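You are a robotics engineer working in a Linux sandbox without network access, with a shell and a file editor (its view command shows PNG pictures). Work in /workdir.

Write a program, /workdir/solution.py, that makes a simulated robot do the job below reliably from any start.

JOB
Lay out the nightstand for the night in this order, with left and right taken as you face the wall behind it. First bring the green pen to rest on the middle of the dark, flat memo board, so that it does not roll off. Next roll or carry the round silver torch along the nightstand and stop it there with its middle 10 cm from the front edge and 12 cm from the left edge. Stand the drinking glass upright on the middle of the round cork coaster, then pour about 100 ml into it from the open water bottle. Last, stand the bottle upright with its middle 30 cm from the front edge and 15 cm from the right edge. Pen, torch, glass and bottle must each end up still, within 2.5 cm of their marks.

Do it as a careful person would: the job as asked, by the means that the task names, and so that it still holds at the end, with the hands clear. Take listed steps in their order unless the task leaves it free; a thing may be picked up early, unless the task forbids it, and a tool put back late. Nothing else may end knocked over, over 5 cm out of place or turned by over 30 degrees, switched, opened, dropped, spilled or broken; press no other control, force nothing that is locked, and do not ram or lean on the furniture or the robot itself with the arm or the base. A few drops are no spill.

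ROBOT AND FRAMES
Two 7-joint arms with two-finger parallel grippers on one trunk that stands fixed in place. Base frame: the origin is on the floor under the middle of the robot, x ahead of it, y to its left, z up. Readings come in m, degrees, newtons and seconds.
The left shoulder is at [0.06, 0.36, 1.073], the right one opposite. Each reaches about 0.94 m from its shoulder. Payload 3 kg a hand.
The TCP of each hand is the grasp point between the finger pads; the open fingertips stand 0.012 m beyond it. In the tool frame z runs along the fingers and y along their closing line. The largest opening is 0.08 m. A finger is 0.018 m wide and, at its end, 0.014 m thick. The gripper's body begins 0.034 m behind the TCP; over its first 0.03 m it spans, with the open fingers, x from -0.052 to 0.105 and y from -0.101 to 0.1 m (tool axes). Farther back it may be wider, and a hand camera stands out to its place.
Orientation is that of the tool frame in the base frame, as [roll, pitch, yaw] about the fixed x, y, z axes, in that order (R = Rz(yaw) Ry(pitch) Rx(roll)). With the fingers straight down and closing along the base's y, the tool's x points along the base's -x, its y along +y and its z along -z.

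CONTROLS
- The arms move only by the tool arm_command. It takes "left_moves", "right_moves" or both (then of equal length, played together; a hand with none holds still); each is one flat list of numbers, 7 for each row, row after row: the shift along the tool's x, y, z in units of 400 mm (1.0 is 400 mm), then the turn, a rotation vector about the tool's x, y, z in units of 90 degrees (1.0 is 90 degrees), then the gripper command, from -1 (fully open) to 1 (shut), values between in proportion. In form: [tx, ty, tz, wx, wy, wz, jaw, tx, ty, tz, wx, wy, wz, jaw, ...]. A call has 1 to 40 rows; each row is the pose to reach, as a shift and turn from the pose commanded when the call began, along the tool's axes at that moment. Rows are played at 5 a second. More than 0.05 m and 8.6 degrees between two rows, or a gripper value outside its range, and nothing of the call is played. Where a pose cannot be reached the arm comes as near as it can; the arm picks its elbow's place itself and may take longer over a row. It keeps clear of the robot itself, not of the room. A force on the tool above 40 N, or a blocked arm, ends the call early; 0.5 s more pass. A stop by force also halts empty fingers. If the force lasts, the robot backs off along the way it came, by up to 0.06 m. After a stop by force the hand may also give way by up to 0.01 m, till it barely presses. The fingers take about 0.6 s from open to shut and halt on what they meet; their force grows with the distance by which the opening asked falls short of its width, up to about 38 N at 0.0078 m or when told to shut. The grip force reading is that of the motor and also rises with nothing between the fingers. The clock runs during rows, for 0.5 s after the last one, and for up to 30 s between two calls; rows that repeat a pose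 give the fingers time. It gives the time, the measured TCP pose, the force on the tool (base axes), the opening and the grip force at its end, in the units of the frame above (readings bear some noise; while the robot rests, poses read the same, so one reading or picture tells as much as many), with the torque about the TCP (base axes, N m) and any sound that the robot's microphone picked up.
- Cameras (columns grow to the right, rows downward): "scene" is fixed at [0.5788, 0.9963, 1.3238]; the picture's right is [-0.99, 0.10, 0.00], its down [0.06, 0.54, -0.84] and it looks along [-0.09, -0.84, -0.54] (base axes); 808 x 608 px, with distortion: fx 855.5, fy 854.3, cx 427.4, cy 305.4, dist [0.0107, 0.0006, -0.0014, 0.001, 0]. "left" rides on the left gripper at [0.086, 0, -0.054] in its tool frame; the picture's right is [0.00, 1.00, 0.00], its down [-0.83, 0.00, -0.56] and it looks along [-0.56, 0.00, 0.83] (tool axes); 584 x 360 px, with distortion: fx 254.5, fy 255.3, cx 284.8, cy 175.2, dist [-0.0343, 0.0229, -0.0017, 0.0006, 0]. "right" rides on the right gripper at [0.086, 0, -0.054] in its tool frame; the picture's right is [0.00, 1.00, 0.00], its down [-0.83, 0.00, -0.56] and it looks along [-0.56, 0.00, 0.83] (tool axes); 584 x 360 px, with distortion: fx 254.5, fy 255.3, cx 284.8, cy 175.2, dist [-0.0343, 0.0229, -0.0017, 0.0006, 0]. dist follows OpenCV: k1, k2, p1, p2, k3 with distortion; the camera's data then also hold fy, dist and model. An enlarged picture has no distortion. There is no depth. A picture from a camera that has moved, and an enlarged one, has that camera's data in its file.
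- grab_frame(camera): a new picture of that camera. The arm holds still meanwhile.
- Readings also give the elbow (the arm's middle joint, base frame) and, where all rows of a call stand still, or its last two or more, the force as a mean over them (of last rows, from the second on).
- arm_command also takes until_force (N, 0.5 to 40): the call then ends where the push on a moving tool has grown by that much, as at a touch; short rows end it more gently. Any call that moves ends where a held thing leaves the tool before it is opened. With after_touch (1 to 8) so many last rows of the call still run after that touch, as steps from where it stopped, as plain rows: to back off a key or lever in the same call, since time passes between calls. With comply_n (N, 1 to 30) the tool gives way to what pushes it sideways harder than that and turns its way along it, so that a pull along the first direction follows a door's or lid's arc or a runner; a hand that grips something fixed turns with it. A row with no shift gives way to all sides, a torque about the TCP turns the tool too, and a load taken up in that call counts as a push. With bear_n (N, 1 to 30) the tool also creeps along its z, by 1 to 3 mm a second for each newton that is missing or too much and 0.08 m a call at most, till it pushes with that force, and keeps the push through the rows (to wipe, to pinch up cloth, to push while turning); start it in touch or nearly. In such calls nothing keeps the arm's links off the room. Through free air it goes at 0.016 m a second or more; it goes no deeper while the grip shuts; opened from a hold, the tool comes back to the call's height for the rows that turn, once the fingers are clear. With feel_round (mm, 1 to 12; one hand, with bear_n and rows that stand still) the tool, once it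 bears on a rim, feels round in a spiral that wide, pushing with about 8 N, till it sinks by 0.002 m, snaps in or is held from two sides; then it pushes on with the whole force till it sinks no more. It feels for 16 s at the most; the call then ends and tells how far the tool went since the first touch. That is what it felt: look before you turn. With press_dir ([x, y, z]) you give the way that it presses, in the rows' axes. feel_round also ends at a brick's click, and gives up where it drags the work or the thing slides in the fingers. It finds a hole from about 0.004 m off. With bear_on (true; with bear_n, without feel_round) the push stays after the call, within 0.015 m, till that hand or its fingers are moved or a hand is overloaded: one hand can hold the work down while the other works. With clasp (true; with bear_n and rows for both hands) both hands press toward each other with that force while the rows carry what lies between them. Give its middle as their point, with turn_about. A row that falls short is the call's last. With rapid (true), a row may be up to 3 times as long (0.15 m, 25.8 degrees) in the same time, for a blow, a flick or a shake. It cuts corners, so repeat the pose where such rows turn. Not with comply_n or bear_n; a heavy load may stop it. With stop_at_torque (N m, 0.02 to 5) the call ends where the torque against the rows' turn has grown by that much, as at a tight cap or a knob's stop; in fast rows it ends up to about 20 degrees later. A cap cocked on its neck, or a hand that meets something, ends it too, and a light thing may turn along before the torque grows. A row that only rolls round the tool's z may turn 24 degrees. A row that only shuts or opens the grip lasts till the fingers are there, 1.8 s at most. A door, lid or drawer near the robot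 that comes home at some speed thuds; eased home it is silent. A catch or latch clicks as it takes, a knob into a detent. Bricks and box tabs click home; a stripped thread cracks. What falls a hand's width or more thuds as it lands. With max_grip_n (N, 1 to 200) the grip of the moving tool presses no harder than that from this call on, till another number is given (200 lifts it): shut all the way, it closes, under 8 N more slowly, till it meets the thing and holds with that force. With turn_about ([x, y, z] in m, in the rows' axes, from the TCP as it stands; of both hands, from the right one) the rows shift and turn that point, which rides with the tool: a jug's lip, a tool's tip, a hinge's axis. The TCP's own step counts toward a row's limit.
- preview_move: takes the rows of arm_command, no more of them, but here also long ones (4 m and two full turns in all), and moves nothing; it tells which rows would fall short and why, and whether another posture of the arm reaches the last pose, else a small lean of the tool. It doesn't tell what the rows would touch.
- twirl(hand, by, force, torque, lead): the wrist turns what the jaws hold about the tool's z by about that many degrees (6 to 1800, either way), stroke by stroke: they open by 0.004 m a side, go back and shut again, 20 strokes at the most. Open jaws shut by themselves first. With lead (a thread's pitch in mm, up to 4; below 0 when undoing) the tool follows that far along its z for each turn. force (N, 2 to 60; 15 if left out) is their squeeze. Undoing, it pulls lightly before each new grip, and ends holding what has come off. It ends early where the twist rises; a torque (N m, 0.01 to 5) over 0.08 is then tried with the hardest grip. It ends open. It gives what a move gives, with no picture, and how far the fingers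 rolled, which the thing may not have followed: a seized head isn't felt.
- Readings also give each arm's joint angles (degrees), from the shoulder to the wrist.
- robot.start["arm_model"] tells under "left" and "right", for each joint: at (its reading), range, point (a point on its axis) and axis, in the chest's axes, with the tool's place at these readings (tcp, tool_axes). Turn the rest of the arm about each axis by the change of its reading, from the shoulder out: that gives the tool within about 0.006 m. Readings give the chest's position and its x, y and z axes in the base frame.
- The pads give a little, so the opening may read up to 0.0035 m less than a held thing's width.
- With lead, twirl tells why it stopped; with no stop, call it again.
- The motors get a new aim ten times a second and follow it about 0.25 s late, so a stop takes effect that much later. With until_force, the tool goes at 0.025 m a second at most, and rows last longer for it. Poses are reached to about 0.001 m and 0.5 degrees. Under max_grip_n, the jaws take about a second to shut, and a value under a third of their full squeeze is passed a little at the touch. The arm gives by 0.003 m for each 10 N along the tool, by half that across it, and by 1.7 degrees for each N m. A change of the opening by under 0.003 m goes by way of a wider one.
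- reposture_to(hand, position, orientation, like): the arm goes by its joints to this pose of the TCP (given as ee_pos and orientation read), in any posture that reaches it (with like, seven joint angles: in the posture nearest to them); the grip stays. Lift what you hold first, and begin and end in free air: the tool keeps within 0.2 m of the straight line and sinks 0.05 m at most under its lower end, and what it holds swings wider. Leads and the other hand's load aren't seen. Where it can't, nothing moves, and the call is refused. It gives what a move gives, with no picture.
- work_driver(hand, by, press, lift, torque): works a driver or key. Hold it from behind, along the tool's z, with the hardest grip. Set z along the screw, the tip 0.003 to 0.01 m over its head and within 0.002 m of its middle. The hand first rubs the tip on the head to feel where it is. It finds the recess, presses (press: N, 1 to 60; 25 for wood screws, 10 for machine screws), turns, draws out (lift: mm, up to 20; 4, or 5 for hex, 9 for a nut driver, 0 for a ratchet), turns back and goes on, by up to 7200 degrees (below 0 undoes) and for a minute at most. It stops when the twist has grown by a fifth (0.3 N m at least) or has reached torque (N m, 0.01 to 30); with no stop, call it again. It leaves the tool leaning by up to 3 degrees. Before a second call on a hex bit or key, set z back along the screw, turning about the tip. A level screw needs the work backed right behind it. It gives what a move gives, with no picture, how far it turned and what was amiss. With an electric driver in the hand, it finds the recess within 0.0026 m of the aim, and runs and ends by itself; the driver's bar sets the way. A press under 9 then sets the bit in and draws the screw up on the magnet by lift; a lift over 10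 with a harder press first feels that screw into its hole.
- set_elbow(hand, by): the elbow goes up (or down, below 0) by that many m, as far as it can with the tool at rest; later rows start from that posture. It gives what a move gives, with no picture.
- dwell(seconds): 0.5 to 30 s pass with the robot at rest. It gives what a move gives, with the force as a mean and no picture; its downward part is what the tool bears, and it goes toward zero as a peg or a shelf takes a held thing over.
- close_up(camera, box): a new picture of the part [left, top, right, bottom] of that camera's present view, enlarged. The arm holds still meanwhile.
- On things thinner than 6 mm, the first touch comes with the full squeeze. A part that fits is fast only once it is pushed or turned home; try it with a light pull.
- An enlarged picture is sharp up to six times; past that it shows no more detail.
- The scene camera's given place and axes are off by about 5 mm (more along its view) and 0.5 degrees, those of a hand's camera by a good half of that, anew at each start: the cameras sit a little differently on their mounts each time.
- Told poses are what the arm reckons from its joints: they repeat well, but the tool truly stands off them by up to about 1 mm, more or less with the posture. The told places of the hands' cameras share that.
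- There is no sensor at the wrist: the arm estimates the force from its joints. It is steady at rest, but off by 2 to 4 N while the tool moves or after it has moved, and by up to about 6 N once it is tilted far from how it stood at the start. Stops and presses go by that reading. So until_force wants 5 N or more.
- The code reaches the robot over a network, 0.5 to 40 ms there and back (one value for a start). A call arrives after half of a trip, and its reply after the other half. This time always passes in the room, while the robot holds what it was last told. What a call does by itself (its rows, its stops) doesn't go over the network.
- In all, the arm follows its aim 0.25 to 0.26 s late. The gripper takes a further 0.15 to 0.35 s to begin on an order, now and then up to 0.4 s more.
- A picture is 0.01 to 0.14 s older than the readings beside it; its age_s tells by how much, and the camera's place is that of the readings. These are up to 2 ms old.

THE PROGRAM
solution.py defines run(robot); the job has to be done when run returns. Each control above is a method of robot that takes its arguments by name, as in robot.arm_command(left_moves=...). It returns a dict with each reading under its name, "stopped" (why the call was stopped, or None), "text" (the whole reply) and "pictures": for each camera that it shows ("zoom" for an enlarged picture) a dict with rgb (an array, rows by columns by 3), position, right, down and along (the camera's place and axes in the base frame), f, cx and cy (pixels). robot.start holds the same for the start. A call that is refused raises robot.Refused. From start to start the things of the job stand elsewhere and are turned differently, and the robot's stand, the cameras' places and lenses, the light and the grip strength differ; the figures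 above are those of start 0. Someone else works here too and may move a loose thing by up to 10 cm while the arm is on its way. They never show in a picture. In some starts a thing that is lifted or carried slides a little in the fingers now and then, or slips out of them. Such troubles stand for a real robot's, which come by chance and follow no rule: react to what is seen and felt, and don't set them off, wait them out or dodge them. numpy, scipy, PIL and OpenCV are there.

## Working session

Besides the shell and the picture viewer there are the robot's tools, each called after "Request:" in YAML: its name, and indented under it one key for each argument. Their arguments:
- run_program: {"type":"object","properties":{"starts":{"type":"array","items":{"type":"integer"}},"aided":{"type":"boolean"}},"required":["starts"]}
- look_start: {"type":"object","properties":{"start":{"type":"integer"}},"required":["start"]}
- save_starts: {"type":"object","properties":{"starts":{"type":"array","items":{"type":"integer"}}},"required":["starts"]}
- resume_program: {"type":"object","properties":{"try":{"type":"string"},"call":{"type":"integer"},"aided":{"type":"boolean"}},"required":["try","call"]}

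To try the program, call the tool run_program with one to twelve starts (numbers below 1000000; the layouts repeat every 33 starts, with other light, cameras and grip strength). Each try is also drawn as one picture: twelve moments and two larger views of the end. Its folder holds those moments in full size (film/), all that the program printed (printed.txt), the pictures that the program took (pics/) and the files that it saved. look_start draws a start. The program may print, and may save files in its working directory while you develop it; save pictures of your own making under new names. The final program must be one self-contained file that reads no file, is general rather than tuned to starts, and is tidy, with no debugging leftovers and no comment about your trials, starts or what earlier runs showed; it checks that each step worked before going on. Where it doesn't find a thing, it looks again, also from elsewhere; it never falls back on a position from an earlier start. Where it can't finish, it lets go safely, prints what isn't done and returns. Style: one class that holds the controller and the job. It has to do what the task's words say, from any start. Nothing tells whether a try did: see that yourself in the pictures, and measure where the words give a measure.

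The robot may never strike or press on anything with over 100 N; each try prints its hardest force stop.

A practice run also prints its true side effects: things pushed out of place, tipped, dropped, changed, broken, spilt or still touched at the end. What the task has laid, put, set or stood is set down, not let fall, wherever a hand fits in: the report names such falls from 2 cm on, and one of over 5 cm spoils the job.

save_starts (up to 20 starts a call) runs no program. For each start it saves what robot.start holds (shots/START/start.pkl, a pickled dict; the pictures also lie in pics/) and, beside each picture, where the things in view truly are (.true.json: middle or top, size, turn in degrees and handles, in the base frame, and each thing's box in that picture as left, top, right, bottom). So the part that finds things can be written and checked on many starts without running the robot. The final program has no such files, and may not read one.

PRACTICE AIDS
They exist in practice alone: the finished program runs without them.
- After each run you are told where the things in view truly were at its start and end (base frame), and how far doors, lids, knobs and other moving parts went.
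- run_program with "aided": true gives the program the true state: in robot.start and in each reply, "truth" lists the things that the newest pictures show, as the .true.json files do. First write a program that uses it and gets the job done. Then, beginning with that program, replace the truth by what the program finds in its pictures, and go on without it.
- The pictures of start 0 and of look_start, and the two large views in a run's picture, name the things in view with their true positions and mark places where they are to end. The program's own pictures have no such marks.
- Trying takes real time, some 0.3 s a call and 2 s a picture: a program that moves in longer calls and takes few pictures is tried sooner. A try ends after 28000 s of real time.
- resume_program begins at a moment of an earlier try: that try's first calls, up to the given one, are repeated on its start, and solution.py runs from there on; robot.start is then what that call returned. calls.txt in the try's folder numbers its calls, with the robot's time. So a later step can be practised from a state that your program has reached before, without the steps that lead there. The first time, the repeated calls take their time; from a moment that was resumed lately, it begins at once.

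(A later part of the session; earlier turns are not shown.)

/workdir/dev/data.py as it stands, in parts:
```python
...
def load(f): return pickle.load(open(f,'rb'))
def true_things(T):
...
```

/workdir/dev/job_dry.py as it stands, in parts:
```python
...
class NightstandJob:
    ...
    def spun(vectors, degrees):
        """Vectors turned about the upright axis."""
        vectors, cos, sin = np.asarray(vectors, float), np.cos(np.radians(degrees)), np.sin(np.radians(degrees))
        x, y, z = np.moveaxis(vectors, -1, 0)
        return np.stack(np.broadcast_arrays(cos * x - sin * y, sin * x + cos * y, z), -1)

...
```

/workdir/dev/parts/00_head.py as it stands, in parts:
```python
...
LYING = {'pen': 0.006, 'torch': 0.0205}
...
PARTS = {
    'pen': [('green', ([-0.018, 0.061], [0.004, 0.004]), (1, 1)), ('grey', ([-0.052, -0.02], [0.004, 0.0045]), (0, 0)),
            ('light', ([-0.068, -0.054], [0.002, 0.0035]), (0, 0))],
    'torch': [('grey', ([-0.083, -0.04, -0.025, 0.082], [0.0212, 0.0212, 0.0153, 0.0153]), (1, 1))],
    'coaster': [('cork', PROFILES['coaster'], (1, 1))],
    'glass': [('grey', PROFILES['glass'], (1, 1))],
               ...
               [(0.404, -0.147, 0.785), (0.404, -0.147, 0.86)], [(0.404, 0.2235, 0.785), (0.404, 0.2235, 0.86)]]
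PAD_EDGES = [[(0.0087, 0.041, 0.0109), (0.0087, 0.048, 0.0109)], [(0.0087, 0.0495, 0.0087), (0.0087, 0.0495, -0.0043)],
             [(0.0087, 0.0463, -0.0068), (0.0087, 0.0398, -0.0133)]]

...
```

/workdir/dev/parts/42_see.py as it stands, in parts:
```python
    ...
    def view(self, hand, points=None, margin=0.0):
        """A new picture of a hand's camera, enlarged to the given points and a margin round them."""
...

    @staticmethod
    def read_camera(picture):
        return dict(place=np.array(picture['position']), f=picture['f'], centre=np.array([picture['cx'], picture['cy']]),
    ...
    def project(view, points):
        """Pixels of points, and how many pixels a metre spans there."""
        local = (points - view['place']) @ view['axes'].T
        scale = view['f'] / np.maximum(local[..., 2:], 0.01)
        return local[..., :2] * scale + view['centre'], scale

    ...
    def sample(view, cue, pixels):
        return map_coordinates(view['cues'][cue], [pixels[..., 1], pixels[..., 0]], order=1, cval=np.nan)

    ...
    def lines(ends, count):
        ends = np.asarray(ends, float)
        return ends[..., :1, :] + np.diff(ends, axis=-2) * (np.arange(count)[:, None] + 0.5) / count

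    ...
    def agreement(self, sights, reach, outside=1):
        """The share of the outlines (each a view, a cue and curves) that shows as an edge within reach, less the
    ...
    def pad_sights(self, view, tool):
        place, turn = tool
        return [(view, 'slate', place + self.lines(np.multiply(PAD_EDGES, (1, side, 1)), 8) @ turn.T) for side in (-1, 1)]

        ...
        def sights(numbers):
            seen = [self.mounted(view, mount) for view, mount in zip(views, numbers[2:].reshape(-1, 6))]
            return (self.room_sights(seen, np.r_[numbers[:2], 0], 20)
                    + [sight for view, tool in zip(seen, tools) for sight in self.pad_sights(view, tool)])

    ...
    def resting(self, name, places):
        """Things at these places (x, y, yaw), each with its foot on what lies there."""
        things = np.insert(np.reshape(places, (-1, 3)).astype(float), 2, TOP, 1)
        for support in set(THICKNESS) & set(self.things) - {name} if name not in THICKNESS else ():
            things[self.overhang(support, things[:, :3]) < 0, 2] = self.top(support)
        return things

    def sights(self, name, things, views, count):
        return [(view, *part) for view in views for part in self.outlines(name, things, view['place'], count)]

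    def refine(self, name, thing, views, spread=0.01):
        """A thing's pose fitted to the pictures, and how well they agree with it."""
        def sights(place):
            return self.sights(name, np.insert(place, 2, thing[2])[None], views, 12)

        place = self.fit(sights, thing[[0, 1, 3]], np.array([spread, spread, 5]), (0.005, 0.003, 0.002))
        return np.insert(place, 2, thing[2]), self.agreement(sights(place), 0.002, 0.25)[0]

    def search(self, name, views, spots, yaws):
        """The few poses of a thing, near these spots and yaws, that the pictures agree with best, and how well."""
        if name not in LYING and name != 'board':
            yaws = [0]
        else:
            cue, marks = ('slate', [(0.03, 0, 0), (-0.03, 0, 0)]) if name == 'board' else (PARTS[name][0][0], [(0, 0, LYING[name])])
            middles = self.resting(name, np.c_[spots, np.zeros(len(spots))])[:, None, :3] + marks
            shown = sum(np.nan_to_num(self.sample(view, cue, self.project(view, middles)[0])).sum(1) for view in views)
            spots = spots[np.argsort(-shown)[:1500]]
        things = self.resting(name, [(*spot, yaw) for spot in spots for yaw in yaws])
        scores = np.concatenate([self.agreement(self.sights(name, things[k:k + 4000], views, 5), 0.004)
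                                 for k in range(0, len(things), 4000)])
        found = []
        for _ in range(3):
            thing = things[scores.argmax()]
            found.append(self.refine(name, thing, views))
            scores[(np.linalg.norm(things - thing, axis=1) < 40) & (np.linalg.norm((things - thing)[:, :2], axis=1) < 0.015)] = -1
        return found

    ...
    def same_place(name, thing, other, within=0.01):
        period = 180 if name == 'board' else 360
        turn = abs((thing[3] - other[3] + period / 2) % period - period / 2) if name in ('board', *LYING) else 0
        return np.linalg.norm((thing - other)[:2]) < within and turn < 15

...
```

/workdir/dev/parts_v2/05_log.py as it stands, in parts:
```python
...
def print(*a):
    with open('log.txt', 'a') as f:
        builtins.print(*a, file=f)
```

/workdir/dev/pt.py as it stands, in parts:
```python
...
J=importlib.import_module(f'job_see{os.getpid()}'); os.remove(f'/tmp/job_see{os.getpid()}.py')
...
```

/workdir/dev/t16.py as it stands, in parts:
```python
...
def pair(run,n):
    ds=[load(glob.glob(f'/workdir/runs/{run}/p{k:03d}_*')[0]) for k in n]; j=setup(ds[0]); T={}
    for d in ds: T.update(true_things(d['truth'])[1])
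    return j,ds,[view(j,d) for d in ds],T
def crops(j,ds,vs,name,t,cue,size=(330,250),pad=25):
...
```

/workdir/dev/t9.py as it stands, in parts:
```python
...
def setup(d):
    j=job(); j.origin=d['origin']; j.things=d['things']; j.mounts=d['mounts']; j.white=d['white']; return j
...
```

```bash
cd /workdir/dev; cat parts/45_pour.py parts/50_job.py parts/70_logged.py; cat build.sh buildlog.sh dry.sh t18.sh t18.py pt.py t9.py t16.py
```

```text
    # ---------------------------------------------------------------- pouring

    def pour_poses(self, heading, skew, tilts):
        """Hand poses that tip the held bottle over the glass; skew is the pour's way from straight ahead."""
        name, grasp = self.held
        tilts, way = np.asarray(tilts, float), heading + 180 + skew
        along = np.interp(tilts, (0, 20, 40, 55, 90), (-0.072, -0.05, -0.025, -0.011, -0.007))
        above = np.interp(tilts, (0, 20, 40, 55, 65, 78, 90), (0.11, 0.106, 0.08, 0.05, 0.037, 0.024, 0.02))
        lips = self.things['glass'][:3] + self.spun(np.c_[along, 0 * along, PROFILES['glass'][0][-1] + above], way)
        height, radius = (values[-1] for values in PROFILES['bottle'])
        lip = self.spun(self.things[name][:3] - grasp[:3], heading - grasp[3]) + self.spun([radius, 0, height], way)
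        upright = np.r_[0, 0, 0, heading, grasp[4:]]
        poses = np.tile(upright, (len(tilts), 1))
        poses[:, 5:] = tilts[:, None] * self.spun([0, 1, 0], 180 + skew)[:2]
        poses[:, :3] = lips - self.rotation(poses) @ (lip @ self.rotation(upright))
        return poses

    def lookout(self):
        """The left hand's pose for seeing the water rise in the glass."""
        glass = self.things['glass']
        back = max(0.04, glass[0] - self.origin[0] - 0.15)
        return np.array([glass[0] - back, glass[1] + 0.29, 0.775, np.degrees(np.arctan2(-0.29, back)), 0, 0, 0])

    def plan_pour(self, hand):
        """The way to beside the glass, and a heading and skew that pour clear of it and in the other hand's sight."""
        ways = np.array(list(product(np.arange(138, 235, 12), (-50, -35, -20, 0, 20, 35, 50, 58, 65, 72, 80))))
        tails = np.array([self.pour_poses(*way, np.arange(0, 87, 8.6)) for way in ways])
        bodies = self.loaded_bodies(hand)
        gap = np.min([self.clearance(tails, spheres, self.obstacles({'bottle'})).min(1) for spheres, _ in bodies], 0)
        foot, eye = self.things['glass'][:3] + (0, 0, 0.03), self.lookout()[:3] + self.rotation(self.lookout()) @ (0.086, 0, -0.054)
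        sight = (eye - foot) / np.linalg.norm(eye - foot)

        def off_sight(points):
            along = np.maximum((points - foot) @ sight, 0.04)
            return np.linalg.norm(points - foot - along[..., None] * sight, axis=-1) - 0.025

        ease, arm = self.trace(hand, self.sampled(np.insert(tails, 0, self.pose[hand], 1), 0.06, 9))
        view = np.minimum(self.clearance(tails[:, -3:], bodies[0][0], [off_sight]).min(1),
                          (off_sight(arm[:, -3:, :, :3]) - arm[:, -3:, :, 3]).min((1, 2)))
        costs = (self.tightness(gap) + self.strain(ease - 3) + ((ways[:, 0] - self.pose[hand][3]) / 60) ** 2
                 + np.interp(view, (-0.02, 0.015), (6, 0)))
        plan = self.plan_carry(hand, tails[:, 0], costs, tails)
        if plan: print('  pour plan', ways[plan[1]].tolist(), 'gap %.3f ease %.0f v%.0f' % (gap[plan[1]], ease[plan[1]], view[plan[1]] * 1000))  # DEV
        return plan and (plan[0], ways[plan[1]])

    def water(self, most=np.inf):
        """Millilitres in the glass, from the water's edge on its near wall; None if that does not show."""
        view = self.view('left', self.surface('glass', self.things['glass']), 0.15)
        foot, depths = self.refine('glass', self.things['glass'], [view], 0.003)[0][:3], np.arange(0, 0.065, 0.00025)
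        radii, (x, y, _) = GLASS_BORE + GLASS_TAPER * depths, view['place'] - foot
        wall = np.c_[radii, 0 * depths, GLASS_FLOOR + depths][:, None]
        arcs = foot + self.spun(wall, np.degrees(np.arctan2(y, x)) + np.linspace(-50, 50, 60))
        shown = self.sample(view, 'water', self.project(view, arcs)[0])
        volumes = 1e6 * np.pi * (radii[10:-10] ** 3 - GLASS_BORE ** 3) / (3 * GLASS_TAPER)
        edge = gaussian_filter1d(np.nan_to_num(shown[:-20] - shown[20:]).mean(1), 6) * (volumes < most)
        print('  water %.0f edge %.3f other %.3f' % (volumes[edge.argmax()], edge.max(), edge[np.abs(volumes - volumes[edge.argmax()]) > 22].max()))  # DEV
        return volumes[edge.argmax()] if edge.max() > WATER_EDGE else None

    def tilt(self, hand, way, end, wait):
        """Turns the held bottle to a tilt, slowly where water runs, and waits; tells whether that went well."""
        start = np.hypot(*self.pose[hand][5:])
        poses = self.pour_poses(*way, np.linspace(start, end, 2 + int(abs(end - start) / 4))[1:])
        if not (self.move(hand, poses, step=0.012, turn=1 if 0 < end - start < 10 else 4.5) and self.holds(hand, 'body')):
            return False
        self.state = self.robot.dwell(seconds=wait)
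        return True

    def tip(self, hand, way):
        """Tips the bottle farther each time till the glass holds enough; the level is read with the flow stopped."""
        tilt, goal = 0, 71
        while goal > tilt and self.tilt(hand, way, goal, 4) and self.tilt(hand, way, goal - 5, 1):
            tilt = goal
            self.poured = self.water(self.poured + 60) or max(self.poured, np.interp(tilt, *TILT_YIELD))
            print('  tilt %.1f poured %.0f' % (tilt, self.poured))  # DEV
            if self.poured < POUR_ML - 4:
                goal = min(tilt + np.clip((POUR_ML - self.poured) / 11, 0.4, 4), 88)
        self.tilt(hand, way, 0, 0.5)
        self.poured = self.water() or self.poured

    def pour(self, hand):
        """Brings the held bottle beside the glass and, if that still stands on its mark, pours into it."""
        plan = self.plan_pour(hand)
        if plan is None or not self.carry(hand, 'body', plan[0]):
            return
        self.travel('left', self.lookout())
        tilting = self.pour_poses(*plan[1], np.arange(0, 87, 8.6))[None]
        if self.best_of(hand, tilting, np.zeros(1), self.loaded_bodies(hand)[:1], least=0)[1] is None:
            print('  pour plan FARLOOK')  # DEV
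            self.withdraw('left')
        glass = self.things['glass']
        if self.look_closely('left', 'glass') and self.same_place('glass', glass, self.things['glass']):
            self.tip(hand, plan[1])
        self.withdraw('left')

    # ---------------------------------------------------------------- handling a thing

    def reach(self, plan, aim):
        """Brings a hand before a thing, looking again until thing and plan agree; gives the last plan, or None."""
        for _ in range(4):
            if not (self.move(plan.hand, plan.way) and self.look_closely(plan.hand, plan.name)):
                break
            plan = self.plan_fetch(plan.name, [plan.hand], aim)
            if not plan:
                break
            change = np.abs(plan.entry[0] - self.pose[plan.hand])
            if change[:3].max() < 0.02 and change[3:].max() < 13:
                return plan
        return None

    def go_in(self, hand, name, opening, entry):
        """Goes down round a thing with the fingers open, keeping an eye on it; backs out if it is gone or in the way."""
        self.move(hand, entry[0])
        self.set_jaws(hand, opening)
        for stage, options in enumerate(({}, dict(step=0.015), dict(step=0.005, until_force=8))):
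            if not (self.move(hand, entry[stage], **options) and self.still_there(hand, name)):
                self.move(hand, entry[:stage][::-1], step=0.012)
                return False
        return True

    def take(self, hand, name, kind):
        self.set_jaws(hand, 0, max_grip_n=HOLDS[kind][0])
        print('  grip', name, self.state[hand + '_gripper_width'], self.state[hand + '_grasp_force'])  # DEV
        if self.holds(hand, kind):
            self.held = name, self.pose[hand]
        return self.held is not None

    def let_go(self, hand, opening):
        """Opens the fingers and draws back. Fingers that are shut on nothing may rest on the thing, and stay shut."""
        if self.state[hand + '_gripper_width'] > SHUT:
            self.set_jaws(hand, opening)
        self.held = None
        self.move(hand, self.way_in(self.pose[hand])[1::-1], step=0.012)

    def set_down(self, hand, height):
        """Lowers the held thing till it stands: near the height reckoned for the hand, or where it will sink no more."""
        end = np.r_[self.pose[hand][:2], height - 0.004, self.pose[hand][3:]]
        for _ in range(4):
            before = self.pose[hand][2]
            self.move(hand, end, step=0.002, until_force=6)
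            if self.pose[hand][2] < height + 0.004 or self.pose[hand][2] > before - 0.0015:
                break
        self.move(hand, self.shifted(self.pose[hand], (0, 0, 0.0015)), exact=False)
        print('  eased', self.state[hand + '_gripper_width'], self.state[hand + '_contact_force'], np.round(self.measured(hand)[0][2] - height, 4))  # DEV

    def carry(self, hand, kind, way):
        return self.move(hand, way[1], step=0.005) and self.move(hand, way[2:], step=0.014, turn=5) and self.holds(hand, kind)

    def deliver(self, hand, grip, purpose):
        """Carries the held thing to its target, looks whether what it is to rest on is still there, and sets it down."""
        name, grasp = self.held
        height = grasp[2]
        for looks in range(5):
            places, costs = self.placings(name, grasp[None], grip, purpose)
            plan = len(costs[0]) and self.plan_carry(hand, places[0], costs[0], self.way_in(places[0])[:, ::-2])
            if plan:
                height, mark = places[0, plan[1], 2], self.mark(name)
                if not self.carry(hand, grip[0], plan[0]) or purpose != 'mark' or name not in RESTS_ON:
                    break
                if self.look_closely(hand, RESTS_ON[name]) and looks < 3:
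                    if np.linalg.norm(self.mark(name) - mark) < 0.004:
                        break
                    continue
            purpose = 'back'
        if self.holds(hand, grip[0]):
            self.set_down(hand, height)
        self.things[name] = self.foot(hand)

    def handle(self, plan, aim):
        """One go at a thing: fetch it, pour from it if that is due, set it down and clear the hand."""
        name, hand = plan.name, plan.hand
        plan = self.reach(plan, aim)
        if plan and self.go_in(hand, name, plan.grip[1], plan.entry):
            kind, opening = plan.grip
            self.detours[name] += plan.purpose != 'mark'
            if plan.purpose == 'drag':
                places, costs = self.placings(name, plan.entry[2:], plan.grip, plan.purpose)
                self.move(hand, places[0, costs.argmin()], step=0.004, until_force=10)
            elif self.take(hand, name, kind):
                if plan.pours:
                    self.pour(hand)
                if self.holds(hand, kind):
                    self.deliver(hand, plan.grip, plan.purpose)
            self.let_go(hand, opening)
        self.withdraw(hand)

    # ---------------------------------------------------------------- the job

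    def miss(self, name):
        return np.linalg.norm((self.things[name][:3] - self.mark(name))[:2])

    def open_steps(self):
        """The steps that are not seen to be done, in their order."""
        done = {name: {name, RESTS_ON.get(name, name)} <= set(self.things) and self.miss(name) < ON_MARK for name in GRIPS}
        done['pour'] = self.poured > POUR_ML - POUR_SLACK
        return [step for step in STEPS if not done[step]]

    def choose(self, step):
        """The next plan and its aim: for the step's own thing, or else for one that is in its way."""
        name, aim = ('bottle', 'pour') if step == 'pour' else (step, 'mark')
        plan, crowding = self.plan_fetch(name, HANDS, aim), self.crowding(name)
        if plan and plan.cost < LAST_RESORT and (plan.purpose == 'mark' or self.detours[name] < 2 and not crowding):
            return plan, aim
        later = [other for other in STEPS[STEPS.index(step):] if other in GRIPS and other != name and self.detours[other] < 2]
        for other in sorted(later, key=lambda other: (other not in crowding, np.linalg.norm((self.things[other] - self.things[name])[:2]))):
            near = min(np.linalg.norm((self.things[other][:3] - place)[:2]) for place in (self.things[name][:3], self.mark(name)))
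            clearing = near < 0.18 and self.plan_fetch(other, HANDS, 'aside')
            if clearing and (not plan or clearing.cost < max(plan.cost, LAST_RESORT)):
                return clearing, 'aside'
        return (plan, aim) if plan and self.detours[name] < 4 else None

    def crowding(self, name):
        """The loose things that stand on or hard by a thing's mark."""
        targets = self.targets(name, 'mark')[0]
        skins = np.array([self.surface(name, target + [0, 0, 0, self.things[name][3]]) for target in targets])
        return [other for other in GRIPS if other != name and self.distance(other, self.things[other], skins).min(1).max() < 0.01]

    def work(self):
        """Surveys and handles a thing in turn till all is done; gives the reason if it cannot go on."""
        if not self.find_nightstand():
            return 'the nightstand was not found'
        for goes in range(MOST_GOES + 1):
            self.survey()
            steps = self.open_steps()
            print(f"t={self.state['time_s']:.0f} open: {steps}")  # DEV
            if not steps or goes == MOST_GOES:
                break
            needed = {'glass', 'bottle'} if steps[0] == 'pour' else {steps[0], RESTS_ON.get(steps[0])}
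            missing = [name for name in self.unseen if name in needed or name not in self.things]
            if missing:
                return 'not found: ' + ', '.join(missing)
            choice = self.choose(steps[0])
            if not choice:
                return 'no safe way was found'
            self.handle(*choice)
        return 'too many goes failed' if steps else None

    def stand_down(self):
        """Puts down what a hand still holds, and clears both hands."""
        for hand in HANDS:
            if self.held and not self.opening[hand]:
                name, grasp = self.held
                self.move(hand, np.r_[self.pose[hand][:4], grasp[4:]], step=0.01, turn=4)
                self.set_down(hand, grasp[2] - self.things[name][2] + TOP)
                self.let_go(hand, min(self.state[hand + '_gripper_width'] + 0.025, WIDE))
            self.withdraw(hand)

    def run(self):
        try:
            trouble = self.work()
        except self.robot.Refused as refusal:
            trouble = f'a call was refused: {refusal}'
            self.stand_down()
        if trouble:
            print(f"Not done: {', '.join(self.open_steps())} ({trouble}).")
        else:
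            print(f'Done; the glass holds about {self.poured:.0f} ml.')
        if self.unseen:
            print('Not seen at the last look:', ', '.join(self.unseen))


def run(robot):
    NightstandJob(robot).run()


import builtins, pickle, time


def print(*a):
    with open('log.txt', 'a') as f:
        builtins.print(*a, file=f)


class Logged(NightstandJob):
    truth = {}
    count = 0

    def absorb(self, reply):
        NM = {'pen': 'pen', 'torch': 'torch', 'memo board': 'board', 'coaster': 'coaster', 'tumbler': 'glass', 'water bottle': 'bottle'}
        for t in reply.get('truth') or []:
            p, name = t.get('centre', t.get('top')), NM.get(t['name'])
            if t['name'] == 'nightstand top':
                self.true_origin = np.array([p[0] - 0.2, p[1] - 0.0014, 0])
            if name:
                yaw = {'pen': t['yaw'] + 180, 'torch': t['yaw'] + 180, 'board': t['yaw']}.get(name, 0)
                new = np.array([p[0], p[1], max(t['foot_top_z'][0], TOP), (yaw + 180) % 360 - 180.])
                old = self.truth.get(name)
                if self.held and self.held[0] == name:
                    hand = [h for h in HANDS if not self.opening[h]][0]
                    place, turn = self.measured(hand)
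                    mid = np.r_[p[:2], np.mean(t['foot_top_z'])]
                    print('  inhand', name, np.round((mid - place) @ turn * 1000).tolist(), 'tilt', t.get('tilt'))
                    new = None
                elif old is not None and name != getattr(self, 'last', None) and (np.linalg.norm(new[:3] - old[:3]) > 0.003 or name not in LYING and t.get('tilt')):
                    print('  MOVED', name, np.round(new - old, 3).tolist(), 'tilt', t.get('tilt'))
                self.truth[name] = new

    def take(self, hand, name, kind):
        self.truth[name] = None
        return super().take(hand, name, kind)

    def view(self, hand, points=None, margin=0.0):
        close_up = self.robot.close_up
        outer = self

        class Spy:
            def __getattr__(s, k):
                return getattr(robot, k)

            def close_up(s, **kw):
                s.reply = close_up(**kw)
                return s.reply
        robot, self.robot = self.robot, Spy()
        try:
            view = super().view(hand, points, margin)
            reply = self.robot.reply
        finally:
            self.robot = robot
        import sys
        tag = sys._getframe(1).f_code.co_name
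        if tag == '<listcomp>': tag = sys._getframe(2).f_code.co_name
        if tag == 'look_closely': tag = 'near_' + sys._getframe(1).f_locals['name']
        if tag == 'still_there': tag = 'still_' + sys._getframe(1).f_locals['name']
        self.count += 1
        state = {k: v for k, v in self.state.items() if k not in ('pictures', 'text', 'truth', 'arm_model')}
        pickle.dump(dict(pic=reply['pictures']['zoom'], truth=reply.get('truth'), camera=hand, tag=tag, state=state, held=self.held, pose=dict(self.pose), mounts=dict(self.mounts), white=dict(self.white),
                         things={k: v.copy() for k, v in self.things.items()}, origin=self.origin), open(f'p{self.count:03d}_{tag}_{hand}.pkl', 'wb'))
        self.absorb(reply)
        return view

    def note(self, name, thing, q, again, kind='far'):
        true, ref = self.truth.get(name), 'T'
        if true is None:
            true, ref = self.things.get(name, thing), 'K'
        e, per = thing - true, 180 if name == 'board' else 360
        print('  see', kind, name, ref, '%.0f %.0f %.0f q %.0f' % (e[0] * 1000, e[1] * 1000, (e[3] + per / 2) % per - per / 2 if name in ('board', *LYING) else 0, q * 100), 'again' if again else 'new', 'pic', self.count)

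    def find_nightstand(self):
        found = super().find_nightstand()
        print('  origin', np.round((self.origin - getattr(self, 'true_origin', np.round((self.origin - (0.39, 0.0236, 0)) / 0.05) * 0.05 + (0.39, 0.0236, 0)))[:2] * 1000, 1).tolist())
        return found


def run(robot):
    try:
        job = Logged(robot)
        job.run()
        print('  END t %.0f cpu %.0f' % (job.state['time_s'], time.process_time()))
    except Exception:
        import traceback
        print(traceback.format_exc())
        raise
#!/bin/sh
# usage: build.sh out [see-part]
cd /workdir/dev/parts
cat 00_head.py 10_geom.py 20_plan.py 30_ctrl.py ${2:-42_see.py} 45_pour.py 50_job.py > $1
#!/bin/sh
/workdir/dev/build.sh /workdir/solution.py
cat /workdir/dev/parts/70_logged.py >> /workdir/solution.py
cd /workdir/dev; ./build.sh /workdir/dev/job_dry.py 40_see.py; export OMP_NUM_THREADS=1 OPENBLAS_NUM_THREADS=1
a=(); b=(); i=0; for n in "$@"; do if [ $((i%2)) = 0 ]; then a+=($n); else b+=($n); fi; i=$((i+1)); done
python3 fake.py ${a[@]} > d1.txt 2>&1 & python3 fake.py ${b[@]} > d2.txt 2>&1; wait
cat d1.txt d2.txt | python3 digest.py | sort -n
export OMP_NUM_THREADS=1; python3 t18.py 0 & python3 t18.py 1; wait
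python3 -c "
import pickle,numpy as np
np.set_printoptions(precision=1,suppress=True,linewidth=150)
A=np.array(sum((pickle.load(open(f'/tmp/t18_{k}.pkl','rb')) for k in (0,1)),[]))
print('q, origin xy, left xy, right xy, near'); print('mean',A[:,1:].mean(0)); print('std ',A[:,1:].std(0)); print(A[np.argsort(-np.abs(A[:,2:]).max(1))[:4]])"
from t9 import *
runs=sorted(glob.glob('/workdir/runs/01[0126]_*'))[int(sys.argv[1])::2]; out=[]
for run in runs:
    cs=[load(f) for f in sorted(glob.glob(run+'/p*find_night*'))]; s=[load(f) for f in sorted(glob.glob(run+'/p*survey*'))[:2]]
    n=[load(sorted(glob.glob(run+f'/p*near_{k}*'))[0]) for k in('pen','glass','bottle') if glob.glob(run+f'/p*near_{k}*')]
    j=setup(s[0]); o,T=true_things(s[0]['truth']); T.update(true_things(s[1]['truth'])[1]); c=cs[-2:]; j.mounts={h:np.zeros(6) for h in J.HANDS}
    q=j.calibrate([view(j,d,False) for d in c],[tool(d) for d in c]); E=[]
    for d in s:
        v=view(j,d); E+=list(np.median([(j.refine(k,T[k],[v])[0]-T[k])[:2] for k in('glass','coaster','board') if k in T],0))
    N=[(j.refine(d['tag'][5:],true_things(d['truth'])[1][d['tag'][5:]],[view(j,d)])[0]-true_things(d['truth'])[1][d['tag'][5:]])[:2] for d in n if d['tag'][5:] in true_things(d['truth'])[1]]
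    out.append(np.r_[int(run[-3:]),q*100,(j.origin-o)[:2]*1e3,np.array(E)*1e3,np.abs(N or [0]).max()*1e3])
pickle.dump(out,open(f'/tmp/t18_{sys.argv[1]}.pkl','wb'))
"""offline perception harness"""
import os,sys,time,importlib,subprocess
from data import *; from base import rpy
subprocess.run(['/workdir/dev/build.sh',f'/tmp/job_see{os.getpid()}.py','42_see.py']); sys.path.insert(0,'/tmp')
J=importlib.import_module(f'job_see{os.getpid()}'); os.remove(f'/tmp/job_see{os.getpid()}.py')
np.set_printoptions(precision=1,suppress=True,linewidth=170)
class R0: start=load('/workdir/shots/0/start.pkl')
def job(): return J.NightstandJob(R0)
def tool(d): h=d['camera']; return np.array(d['state'][h+'_ee_pos']),rpy(d['state'][h+'_orientation'])
def undist(d):
    import cv2
    p=d['pic']
    if p.get('dist') is None: return p
    K=np.array([[p['f'],0,p['cx']],[0,p['fy'],p['cy']],[0,0,1]]);K2=K.copy();K2[1,1]=p['f']
    return dict(p,rgb=cv2.undistort(p['rgb'],K,np.array(p['dist']),None,K2),dist=None)
def files(run,pat): return sorted(glob.glob(f'{run}/p*_{pat}*.pkl'))
def view(j,d,mount=True):
    v=j.read_picture(d['camera'],undist(d)); return j.mounted(v,j.mounts[d['camera']]) if mount else v
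def calibrated(run):
    j=job(); ds=[load(f) for f in files(run,'first')]
    q=j.calibrate([view(j,d,False) for d in ds],[tool(d) for d in ds]); return j,q,ds
def draw(j,sights,rgbs,scale=2):
    import cv2
    out={}
    for v,cue,curves in sights:
        k=v['hand']
        if k not in out: out[k]=cv2.resize((255*(rgbs[k]/255.)**0.7).astype(np.uint8),None,fx=scale,fy=scale,interpolation=cv2.INTER_CUBIC)
        for p in j.project(v,curves)[0].reshape(-1,2):
            if np.abs(p).max()<3000: cv2.circle(out[k],tuple(np.round((p+.5)*scale-.5).astype(int).tolist()),1,(0,255,255),-1)
    return list(out.values())
RUNS=sorted(glob.glob('/workdir/runs/008*')+glob.glob('/workdir/runs/009*'))
from pt import *
from scipy.ndimage import gaussian_filter1d as gf
def setup(d):
    j=job(); j.origin=d['origin']; j.things=d['things']; j.mounts=d['mounts']; j.white=d['white']; return j
if __name__=='__main__':
  for f in sorted(glob.glob('/workdir/runs/010*/p*water*')):
    d=load(f); j=setup(d); v=view(j,d)
    foot=j.refine('glass',j.things['glass'],[v],0.003)[0][:3]; depths=np.arange(0.0,0.065,0.00025); radii=J.GLASS_BORE+J.GLASS_TAPER*depths
    x,y,_=v['place']-foot; wall=np.c_[radii,0*depths,0.01+depths][:,None]; S=[]
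    for side,cue in((0,'near water'),(180,'far water')):
        S.append(j.sample(v,cue,j.project(v,foot+j.spun(wall,np.degrees(np.arctan2(y,x))+side+np.linspace(-50,50,60)))[0]))
    out=f[-28:-15]
    for k,s in((4,4),(6,4),(8,4),(10,6)):
        dr=[np.nan_to_num(a[:-2*k]-a[2*k:]).mean(1) for a in S]; e=gf(dr[0]+np.minimum(*dr),s); V=1e6*np.pi*(radii[k:-k]**3-J.GLASS_BORE**3)/(3*J.GLASS_TAPER)
        out+=' | %3.0f %2.0f %2.0f'%(V[e.argmax()],e.max()*1000,e[np.abs(V-V[e.argmax()])>22].max()*1000)
    print(out,np.round((foot-true_things(d['truth'])[1]['glass'][:3])*1000))
from t9 import *
import cv2
def pair(run,n):
    ds=[load(glob.glob(f'/workdir/runs/{run}/p{k:03d}_*')[0]) for k in n]; j=setup(ds[0]); T={}
    for d in ds: T.update(true_things(d['truth'])[1])
    return j,ds,[view(j,d) for d in ds],T
def crops(j,ds,vs,name,t,cue,size=(330,250),pad=25):
    out=[]
    for d,v in zip(ds,vs):
        s=j.sights(name,t[None],[v],12); P=np.concatenate([j.project(v,x[2])[0].reshape(-1,2) for x in s]); c=(P.min(0)+P.max(0))/2; r=max(np.ptp(P,axis=0)/2*(1,size[0]/size[1]))+pad
        M=np.array([[size[0]/2/r,0,size[0]/2-c[0]*size[0]/2/r],[0,size[0]/2/r,size[1]/2-c[1]*size[0]/2/r]])
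        im=cv2.warpAffine((255*(undist(d)['rgb']/255.)**0.7).astype(np.uint8),M,size,flags=cv2.INTER_CUBIC)
        cu=v['cues'][cue]; cu=np.dstack([cv2.warpAffine(np.clip(cu/max(np.percentile(cu,99.9),1)*255,0,255).astype(np.uint8),M,size)]*3)
        for p in P: cv2.circle(cu,tuple(np.round(M@np.r_[p,1]).astype(int).tolist()),1,(255,0,0),-1)
        out.append(np.vstack([im,cu]))
    return out
if __name__=='__main__':
    ims=[]
    j,ds,vs,T=pair('016_start183',(17,18)); print(j.refine('torch',T['torch'],vs),T['torch']); ims+=crops(j,ds,vs,'torch',T['torch'],'grey',pad=60)
    j,ds,vs,T=pair('016_start180',(5,6)); t,q=j.refine('pen',T['pen'],vs); print(q,[int(100*j.agreement([x],0.002)[0]) for x in j.sights('pen',t[None],vs,12)],j.white); ims+=crops(j,ds,vs,'pen',T['pen'],'green')
    cv2.imwrite('m1.png',np.hstack(ims)[...,::-1])
```

```bash
cd /workdir/dev; cp -r parts parts_v3
python3 - <<'E'
import re
p='parts/42_see.py'; s=open(p).read()
s=s.replace("return [(view, 'slate', place + self.lines(np.multiply(PAD_EDGES","return [(view, 'dark', place + self.lines(np.multiply(PAD_EDGES")
open(p,'w').write(s)
p='parts/00_head.py'; s=open(p).read()
s=s.replace("""PAD_EDGES = [[(0.0087, 0.041, 0.0109), (0.0087, 0.048, 0.0109)], [(0.0087, 0.0495, 0.0087), (0.0087, 0.0495, -0.0043)],
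             [(0.0087, 0.0463, -0.0068), (0.0087, 0.0398, -0.0133)]]""","""PAD_EDGES = [[(0.0087, 0.041, 0.0116), (0.0087, 0.048, 0.0116)], [(0.0087, 0.0495, 0.0094), (0.0087, 0.0495, -0.0036)],
             [(0.0087, 0.0463, -0.0061), (0.0087, 0.0398, -0.0126)]]""")
open(p,'w').write(s)
E
time bash t18.sh
```

```text
q, origin xy, left xy, right xy, near
mean [61.6 -1.1 -0.1 -0.1 -0.2 -1.5  0.6  2.2]
std  [3.8 0.9 0.4 0.9 0.6 0.9 0.5 0.8]
[[150.   61.5  -2.7  -0.1  -1.5   0.1  -3.8   0.2   0. ]
 [110.   51.8   0.2   0.2  -2.1  -1.3  -0.9   0.5   3.7]
 [166.   59.4  -0.5  -0.3   0.4  -0.1  -0.6   0.6   3.5]
 [123.   58.6  -1.6  -0.8  -0.1   0.   -1.8   0.4   3.4]]
real	0m8.404s
user	0m15.209s
sys	0m0.897s
```

```bash
cd /workdir/dev; cat st.py lg.py; grep -h "see far" /workdir/runs/01[0126]_*/log.txt | awk '{ if ($9<60) print $3,$4,$5,$6,$7,$9,$10}' | sort | uniq -c | head -90
```

```text
import glob,collections,numpy as np,sys
E=collections.defaultdict(list); O=[]
for pat in sys.argv[1:]:
  for run in sorted(glob.glob(f'/workdir/runs/{pat}*')):
    first=set()
    for l in open(run+'/log.txt'):
        w=l.split()
        if w and w[0]=='origin': O.append(eval(l[9:]))
        if w and w[0]=='see' and w[3]=='T' and (w[1],w[2]) not in first and int(w[8])>40:
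            e=list(map(float,w[4:6]))
            if max(map(abs,e))<15: E[w[1],w[2]].append(e); first.add((w[1],w[2]))
print('origin',np.mean(O,0).round(1),np.std(O,0).round(1))
for k,v in sorted(E.items()): print(k,len(v),np.mean(v,0).round(1),np.std(v,0).round(1),np.abs(v).max(0))
"""compact digest of logs"""
import sys,re,glob
full='-v' in sys.argv
for pat in [a for a in sys.argv[1:] if a!='-v']:
  for run in sorted(glob.glob(f'/workdir/runs/{pat}*')):
    print('##',run.split('/')[-1]); out='';far=''
    for l in open(run+'/log.txt'):
        l=l.strip(); w=l.split()
        if not w: continue
        if w[0]=='see':
            e=list(map(float,w[4:7])); q=int(w[8]); s='%s%s %.0f,%.0f,%.0f q%d%s'%(w[2][:3],'' if w[3]=='T' else '~',*e,q,'' if w[9]=='again' else '*'); s=s.replace('-0,','0,').replace('-0 ','0 ')
            odd=max(abs(e[0]),abs(e[1]))>(4 if w[3]=='T' else 7) or abs(e[2])>5 or q<(55 if w[1]=='far' else 50)
            if w[1]=='far':
                if full or odd: far+=' ['+s+(' #'+w[-1] if odd else '')+']'
            elif w[1]=='still': out+=' s%d'%q+('(%.0f,%.0f,%.0f #%s)'%(*e,w[-1]) if max(abs(e[0]),abs(e[1]))>5 else '')
            else: out+=' N('+s+(' #'+w[-1] if odd else '')+')'
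        elif w[0].startswith('t='):
            print(out+far); out=w[0]+' '+(w[2].strip("[],'") or 'END'); far=''
        elif w[0]=='plan':
            m=re.match(r"plan (\w+): (\(.*\)) cost ([\d.]+) pose (.*)",l); p=eval(m[4]); h,g,pu=eval(m[2])
            s=f" {h[0].upper()}{g[0] if m[1]=='bottle' else ''}{'n' if g[1] in(0.018,0.042) or g==('neck',0.044) else ''}{'/'+m[1]+'-'+pu if pu!='mark' else ''}{float(m[3]):.0f}"
            if full: s+=f" h{p[3]:.0f} p{p[4]:.0f}"
            out+=s
        elif w[0]=='carry':
            m=re.match(r"carry \w+: cost ([\d.]+) rise ([\d.]+)",l); out+=f" c{float(m[1]):.0f}"+(f"^{float(m[2])*1000:.0f}" if float(m[2])>(0.027 if "bottle" in l or "glass" in l else 0.016) else '')
        elif w[0]=='grip': out+=' g%.1f'%(float(w[2])*1000)
        elif w[0]=='home': pass
        elif w[0]=='reposture': out+=' RP' if l.endswith('None') and not full else ' {'+l+'}'
        elif w[0]=='stop': out+=' T' if 'TOUCH' in l else ' STOP<'+l[5:].replace('stopped in ','')[:130]+'>'
        elif w[0]=='eased': out+=' e%.0f/%.1f'%(float(w[-1])*1000,float(w[1])*1000) if w[1][0]!='[' else ' e%.0f'%(float(w[-1])*1000)
        elif w[0]=='water': out+=' w%s/%d/%d'%(w[1],float(w[3])*1000,float(w[5])*1000)
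        elif w[0]=='tilt': out+='@'+w[1]
        elif w[0]=='inhand':
            v=eval(l[l.index('['):l.index(']')+1]); s=' ih'+re.sub(r'\.0| ','',str(v)).replace('-0','0')
            if ' ih' not in out or max(abs(a-b) for a,b in zip(v,ih))>2: out+=s; ih=v
        elif w[0]=='calib': out+=' cal'+w[-1]
        elif l.startswith('pour plan'): out+=' P'+re.sub(r'np.int64|[() ]','',l[9:]).replace('gap0.0','g').replace('ease','e')
        else: out+=' {'+l+'}'
    print(out+far)
      1 coaster T -0 -0 0 53 again
      1 coaster T -0 -2 0 44 again
      1 coaster T -0 -2 0 45 again
      1 coaster T -0 -3 0 45 again
      1 coaster T -0 0 0 55 again
      1 coaster T -0 1 0 49 again
      2 coaster T -0 1 0 50 again
      1 coaster T -0 1 0 52 again
      1 coaster T -0 1 0 53 again
      1 coaster T -0 1 0 56 again
      1 coaster T -1 -0 0 55 again
      1 coaster T -1 -0 0 57 again
      1 coaster T -1 -2 0 42 again
      2 coaster T -1 -2 0 44 again
      1 coaster T -1 -2 0 45 again
      1 coaster T -1 -2 0 46 again
      1 coaster T -1 0 0 56 again
      2 coaster T -1 0 0 57 again
      1 coaster T -1 0 0 58 again
      2 coaster T -1 0 0 59 again
      1 coaster T -1 1 0 55 again
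      1 coaster T -1 1 0 56 again
      1 coaster T -1 1 0 57 again
      1 coaster T -1 1 0 58 again
      1 coaster T -1 1 0 59 again
      1 coaster T -2 -0 0 56 again
      2 coaster T -2 -0 0 57 again
      1 coaster T -2 -0 0 58 again
      1 coaster T -2 -1 0 56 again
      1 coaster T -2 -1 0 57 again
      1 coaster T -2 0 0 54 again
      2 coaster T -2 0 0 57 again
      1 coaster T -2 0 0 58 again
      2 coaster T -2 0 0 59 again
      2 coaster T -2 1 0 56 again
      1 coaster T -3 0 0 56 again
      1 coaster T -3 0 0 57 again
      1 coaster T -3 0 0 59 again
      1 coaster T 0 -1 0 54 again
      1 coaster T 0 -1 0 55 again
      1 coaster T 0 -2 0 56 again
      1 coaster T 0 0 0 57 again
      1 coaster T 1 2 0 57 again
      1 coaster T 1 4 0 41 again
      1 coaster T 2 2 0 56 again
      1 coaster T 3 3 0 41 again
      1 pen T -0 -1 -2 49 again
      1 pen T -0 -1 -2 51 again
      1 pen T -0 0 -1 39 again
      1 pen T -0 0 0 31 again
      1 pen T -0 1 -1 36 again
      1 pen T -0 1 -1 37 again
      1 pen T -0 1 -1 43 again
      1 pen T -0 2 -1 58 again
      1 pen T -1 -0 0 32 again
      1 pen T -1 -1 -1 38 again
      1 pen T -1 -1 -1 40 again
      1 pen T -1 -1 -1 54 again
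      2 pen T -1 -1 -1 58 again
      2 pen T -1 -1 -1 59 again
      1 pen T -1 -1 -2 39 again
      4 pen T -1 -2 -1 58 again
      1 pen T -1 -2 -1 58 new
      1 pen T -1 -2 -1 59 again
      1 pen T -1 0 0 31 again
      1 pen T -1 1 -1 29 again
      1 pen T -1 1 -2 57 again
      1 pen T -2 -0 -0 52 again
      3 pen T -2 -0 -0 54 again
      1 pen T -2 -0 -0 55 again
      1 pen T -2 -1 -0 48 again
      1 pen T -2 -1 -1 58 again
      2 pen T -2 0 -0 48 again
      1 pen T -2 0 1 31 again
      1 pen T -2 1 -0 46 again
      1 pen T -2 1 -0 47 again
      1 pen T -2 1 -0 51 again
      1 pen T -2 1 0 29 new
      1 pen T -2 1 0 31 again
      1 pen T 0 -0 -1 49 again
      1 pen T 0 -1 -1 54 again
      3 pen T 0 -1 -1 55 again
      1 pen T 0 -1 -1 56 again
      1 pen T 0 0 -1 42 again
      1 pen T 0 0 -1 43 again
      1 pen T 0 0 -1 44 again
      2 pen T 0 1 -1 39 again
      1 pen T 0 1 -1 57 again
      2 pen T 1 -0 -1 49 again
      2 pen T 1 -0 -1 50 again
```

```bash
cd /workdir/dev; python3 - <<'E'
p='parts/42_see.py'; s=open(p).read()
a=s.index("    def search(self"); b=s.index("    @staticmethod\n    def same_place")
s=s[:a]+'''    def promising(self, name, views, spots):
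        """The spots where a thing's cue shows most, and more than it does beside them."""
        cue, inner, outer = ('slate', 0.03, 0.075) if name == 'board' else (PARTS[name][0][0], 0, 1.7 * LYING[name])
        middles = self.resting(name, np.c_[spots, np.zeros(len(spots))])[:, None, :3] + (0, 0, LYING.get(name, 0))
        rings = self.spun(np.outer((inner, outer), (1, 0, 0))[:, None, None], np.arange(0, 360, 45))
        within, beside = sum(np.nan_to_num(self.sample(view, cue, self.project(view, middles + rings)[0])) for view in views)
        return spots[np.argsort(np.sort(beside)[:, :3].mean(1) / 2 - within.mean(1))[:1500]]

    def search(self, name, views, spots, yaws):
        """The few poses of a thing, near these spots and yaws, that the pictures agree with best, and how well."""
        spots, yaws = (self.promising(name, views, spots), yaws) if name in ('board', *LYING) else (spots, [0])
        things = self.resting(name, [(*spot, yaw) for spot in spots for yaw in yaws])
        scores = np.concatenate([self.agreement(self.sights(name, things[k:k + 4000], views, 5), 0.004)
                                 for k in range(0, len(things), 4000)])
        found = []
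        for _ in range(3):
            thing = things[scores.argmax()]
            found.append(self.refine(name, thing, views))
            scores[(np.linalg.norm(things - thing, axis=1) < 40) & (np.linalg.norm((things - thing)[:, :2], axis=1) < 0.015)] = -1
        return found

'''+s[b:]
open(p,'w').write(s)
E
cat > t20.py <<'E'
"""rank of the true spot in the prefilter over all logged surveys"""
from t9 import *
from itertools import product
def pairs(pat='01[0126]_*'):
    for run in sorted(glob.glob('/workdir/runs/'+pat)):
        fs=sorted(glob.glob(run+'/p*survey*'))
        for a,b in zip(fs[::2],fs[1::2]): yield run,a,b
if __name__=='__main__':
  out=[]
  for run,a,b in list(pairs())[int(sys.argv[1])::2]:
    ds=[load(a),load(b)]; j=setup(ds[0]); T={}
    for d in ds: T.update(true_things(d['truth'])[1])
    vs=[view(j,d) for d in ds]; j.things={**j.things,**{k:T[k] for k in('board','coaster') if k in T}}
    spots=j.origin[:2]+list(product(np.arange(0,J.DEPTH,0.004),np.arange(-J.WIDTH/2,J.WIDTH/2,0.004)))
    for k in('board','pen','torch'):
        if k in T:
            s=j.promising(k,vs,spots); near=np.flatnonzero(np.linalg.norm(s-T[k][:2],axis=1)<0.004)
            out.append((k,near[0] if len(near) else 9999,run[-12:],a.split('/')[-1][:4]))
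  pickle.dump(out,open(f'/tmp/t20_{sys.argv[1]}.pkl','wb'))
E
cat > t20.sh <<'E'
export OMP_NUM_THREADS=1; python3 t20.py 0 & python3 t20.py 1; wait
python3 -c "
import pickle,numpy as np
A=sum((pickle.load(open(f'/tmp/t20_{k}.pkl','rb')) for k in (0,1)),[])
for n in('board','pen','torch'):
    B=sorted([a for a in A if a[0]==n],key=lambda a:-a[1]); print(n,len(B),np.percentile([b[1] for b in B],(50,90,97)),[(int(b[1]),*b[2:]) for b in B[:4]])"
E
time bash t20.sh
```

```text
board 176 [182.   283.5  370.25] [(418, '012_start153', 'p031'), (406, '012_start153', 'p012'), (402, '012_start153', 'p005'), (396, '012_start153', 'p018')]
pen 176 [7.00000e+00 1.80000e+01 7.50925e+03] [(9999, '011_start117', 'p019'), (9999, '012_start150', 'p016'), (9999, '011_start117', 'p017'), (9999, '011_start117', 'p021')]
torch 176 [455. 751. 937.] [(1036, '016_start183', 'p033'), (1036, '016_start183', 'p052'), (1022, '016_start183', 'p066'), (1021, '016_start183', 'p017')]
real	0m13.117s
user	0m23.767s
sys	0m1.386s
```

```bash
cd /workdir/dev; cat > t21.py <<'E'
"""true and false agreement over logged surveys"""
from t20 import *
out=[]
for run,a,b in list(pairs(sys.argv[2] if len(sys.argv)>2 else '01[0126]_*'))[int(sys.argv[1])::2]:
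    ds=[load(a),load(b)]; j=setup(ds[0]); T={}
    for d in ds: T.update(true_things(d['truth'])[1])
    vs=[view(j,d) for d in ds]; j.things={**j.things,**{k:T[k] for k in('board','coaster') if k in T}}
    spots=j.origin[:2]+list(product(np.arange(0,J.DEPTH,0.004),np.arange(-J.WIDTH/2,J.WIDTH/2,0.004)))
    for k in J.THINGS:
        if k in T:
            f=j.search(k,vs,spots,np.arange(0,180 if k=='board' else 360,7.5))
            good=[q for t,q in f if j.same_place(k,t,T[k])]; bad=[(q,np.linalg.norm((t-T[k])[:2])) for t,q in f if not j.same_place(k,t,T[k])]
            # best false one with the thing's surroundings left out
            far=spots[np.linalg.norm(spots-T[k][:2],axis=1)>(0.1 if k in('torch','board','pen') else 0.05)]
            out.append((k,max(good,default=0),*max(bad,default=(0,0)),max(q for t,q in j.search(k,vs,far,np.arange(0,180 if k=='board' else 360,7.5))),run[-12:],a.split('/')[-1][:4],T[k][2]))
pickle.dump(out,open(f'/tmp/t21_{sys.argv[1]}.pkl','wb'))
E
cat > t21.sh <<'E'
export OMP_NUM_THREADS=1; python3 t21.py 0 $1 & python3 t21.py 1 $1; wait
python3 t21s.py
E
cat > t21s.py <<'E'
import pickle,numpy as np
A=sum((pickle.load(open(f'/tmp/t21_{k}.pkl','rb')) for k in (0,1)),[])
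for n in('board','coaster','pen','torch','bottle','glass'):
    B=[a for a in A if a[0]==n]; q=np.array([b[1:5] for b in B])
    print(n,len(B),'true',np.percentile(q[:,0],(0,3,10,50)).round(2),'elsewhere',np.percentile(q[:,3],(50,90,100)).round(2))
    for b in sorted(B,key=lambda b:b[1]-b[2])[:4]: print('    true %.2f false %.2f at %.3f'%b[1:4],*b[5:7],round(b[7],3))
E
time timeout 570 bash t21.sh
```

```text
real	9m30.015s
user	0m0.003s
sys	0m0.004s
```

```bash
cd /workdir/dev; pgrep -af t21; ls -la /tmp/t21_* 2>/dev/null; grep -n "def promising" parts/42_see.py; grep -n "'dark'" parts/42_see.py
```

```text
176:    def promising(self, name, views, spots):
10:        cues = {'light': green / 0.3, 'dark': -np.log(green) / 0.6,
135:        return [(view, 'dark', place + self.lines(np.multiply(PAD_EDGES, (1, side, 1)), 8) @ turn.T) for side in (-1, 1)]
```

```bash
cd /workdir/dev; sed -i 's/\[int(sys.argv\[1\])::2\]:/[int(sys.argv[1])*3::6]:/' t21.py; time timeout 560 bash t21.sh
```

```text
board 59 true [0.56 0.6  0.74 0.81] elsewhere [0.28 0.32 0.34]
    true 0.83 false 0.54 at 0.048 010_start111 p005 0.55
    true 0.61 false 0.32 at 0.026 016_start180 p038 0.55
    true 0.71 false 0.41 at 0.045 012_start134 p040 0.55
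    true 0.84 false 0.54 at 0.043 016_start169 p017 0.55
coaster 59 true [0.41 0.45 0.52 0.77] elsewhere [0.37 0.4  0.43]
    true 0.45 false 0.36 at 0.202 016_start183 p052 0.55
    true 0.41 false 0.32 at 0.244 016_start180 p038 0.55
    true 0.46 false 0.36 at 0.205 016_start183 p025 0.55
    true 0.52 false 0.40 at 0.226 016_start169 p062 0.55
pen 59 true [0.   0.23 0.4  0.58] elsewhere [0.23 0.31 0.45]
    true 0.00 false 0.26 at 0.395 011_start117 p021 0.55
    true 0.00 false 0.20 at 0.381 012_start150 p016 0.55
    true 0.52 false 0.48 at 0.041 016_start183 p035 0.554
    true 0.42 false 0.38 at 0.043 011_start123 p044 0.557
torch 59 true [0.5  0.51 0.61 0.81] elsewhere [0.46 0.47 0.48]
    true 0.50 false 0.48 at 0.069 010_start112 p007 0.55
    true 0.54 false 0.46 at 0.079 011_start124 p014 0.55
    true 0.62 false 0.52 at 0.086 010_start111 p015 0.55
    true 0.63 false 0.52 at 0.007 016_start180 p018 0.55
bottle 59 true [0.79 0.84 0.9  0.95] elsewhere [0.25 0.32 0.39]
    true 0.83 false 0.33 at 0.013 016_start180 p038 0.55
    true 0.86 false 0.35 at 0.121 012_start150 p005 0.55
    true 0.79 false 0.26 at 0.141 016_start180 p018 0.55
    true 0.84 false 0.31 at 0.145 016_start180 p007 0.55
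glass 59 true [0.69 0.72 0.76 0.9 ] elsewhere [0.46 0.49 0.51]
    true 0.70 false 0.50 at 0.155 016_start180 p007 0.55
    true 0.69 false 0.48 at 0.170 016_start180 p038 0.556
    true 0.74 false 0.45 at 0.150 012_start153 p031 0.556
    true 0.76 false 0.47 at 0.206 011_start113 p038 0.556
real	5m26.528s
user	10m34.133s
sys	0m5.139s
```

```bash
cd /workdir/dev; cat > t22.py <<'E'
from t16 import *
from itertools import product
ims=[]
for run,n in(('010_start112',7),('011_start124',14),('010_start111',15)):
    j,ds,vs,T=pair(run,(n,n+1)); j.things={**j.things,**{k:T[k] for k in('board','coaster') if k in T}}
    spots=j.origin[:2]+list(product(np.arange(0,J.DEPTH,0.004),np.arange(-J.WIDTH/2,J.WIDTH/2,0.004)))
    f=j.search('torch',vs,spots,np.arange(0,360,7.5)); bad=max([x for x in f if not j.same_place('torch',x[0],T['torch'])],key=lambda x:x[1])
    for t in(T['torch'],bad[0]): print([[int(100*j.agreement([(v,c,cv[:,[k]])],0.002)[0]) for k in range(4)] for v,c,cv in j.sights('torch',t[None],vs,12)])
    ims.append(np.hstack(crops(j,ds,vs,'torch',T['torch'],'grey',size=(260,170),pad=30)+crops(j,ds,vs,'torch',bad[0],'grey',size=(260,170),pad=30)))
cv2.imwrite('m1.png',np.vstack(ims)[...,::-1])
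E
python3 t22.py
```

```text
[[-51, -78, 12, -5], [-20, -64, 25, 74]]
[[0, -92, 0, 73], [0, -80, 100, 39]]
[[-74, -71, 9, 3], [-9, -90, 98, 72]]
[[1, -84, 0, 25], [0, -85, 86, 90]]
[[-47, -60, 5, -4], [-14, -42, 83, 52]]
[[6, -12, 100, 71], [0, -68, 95, 78]]
```

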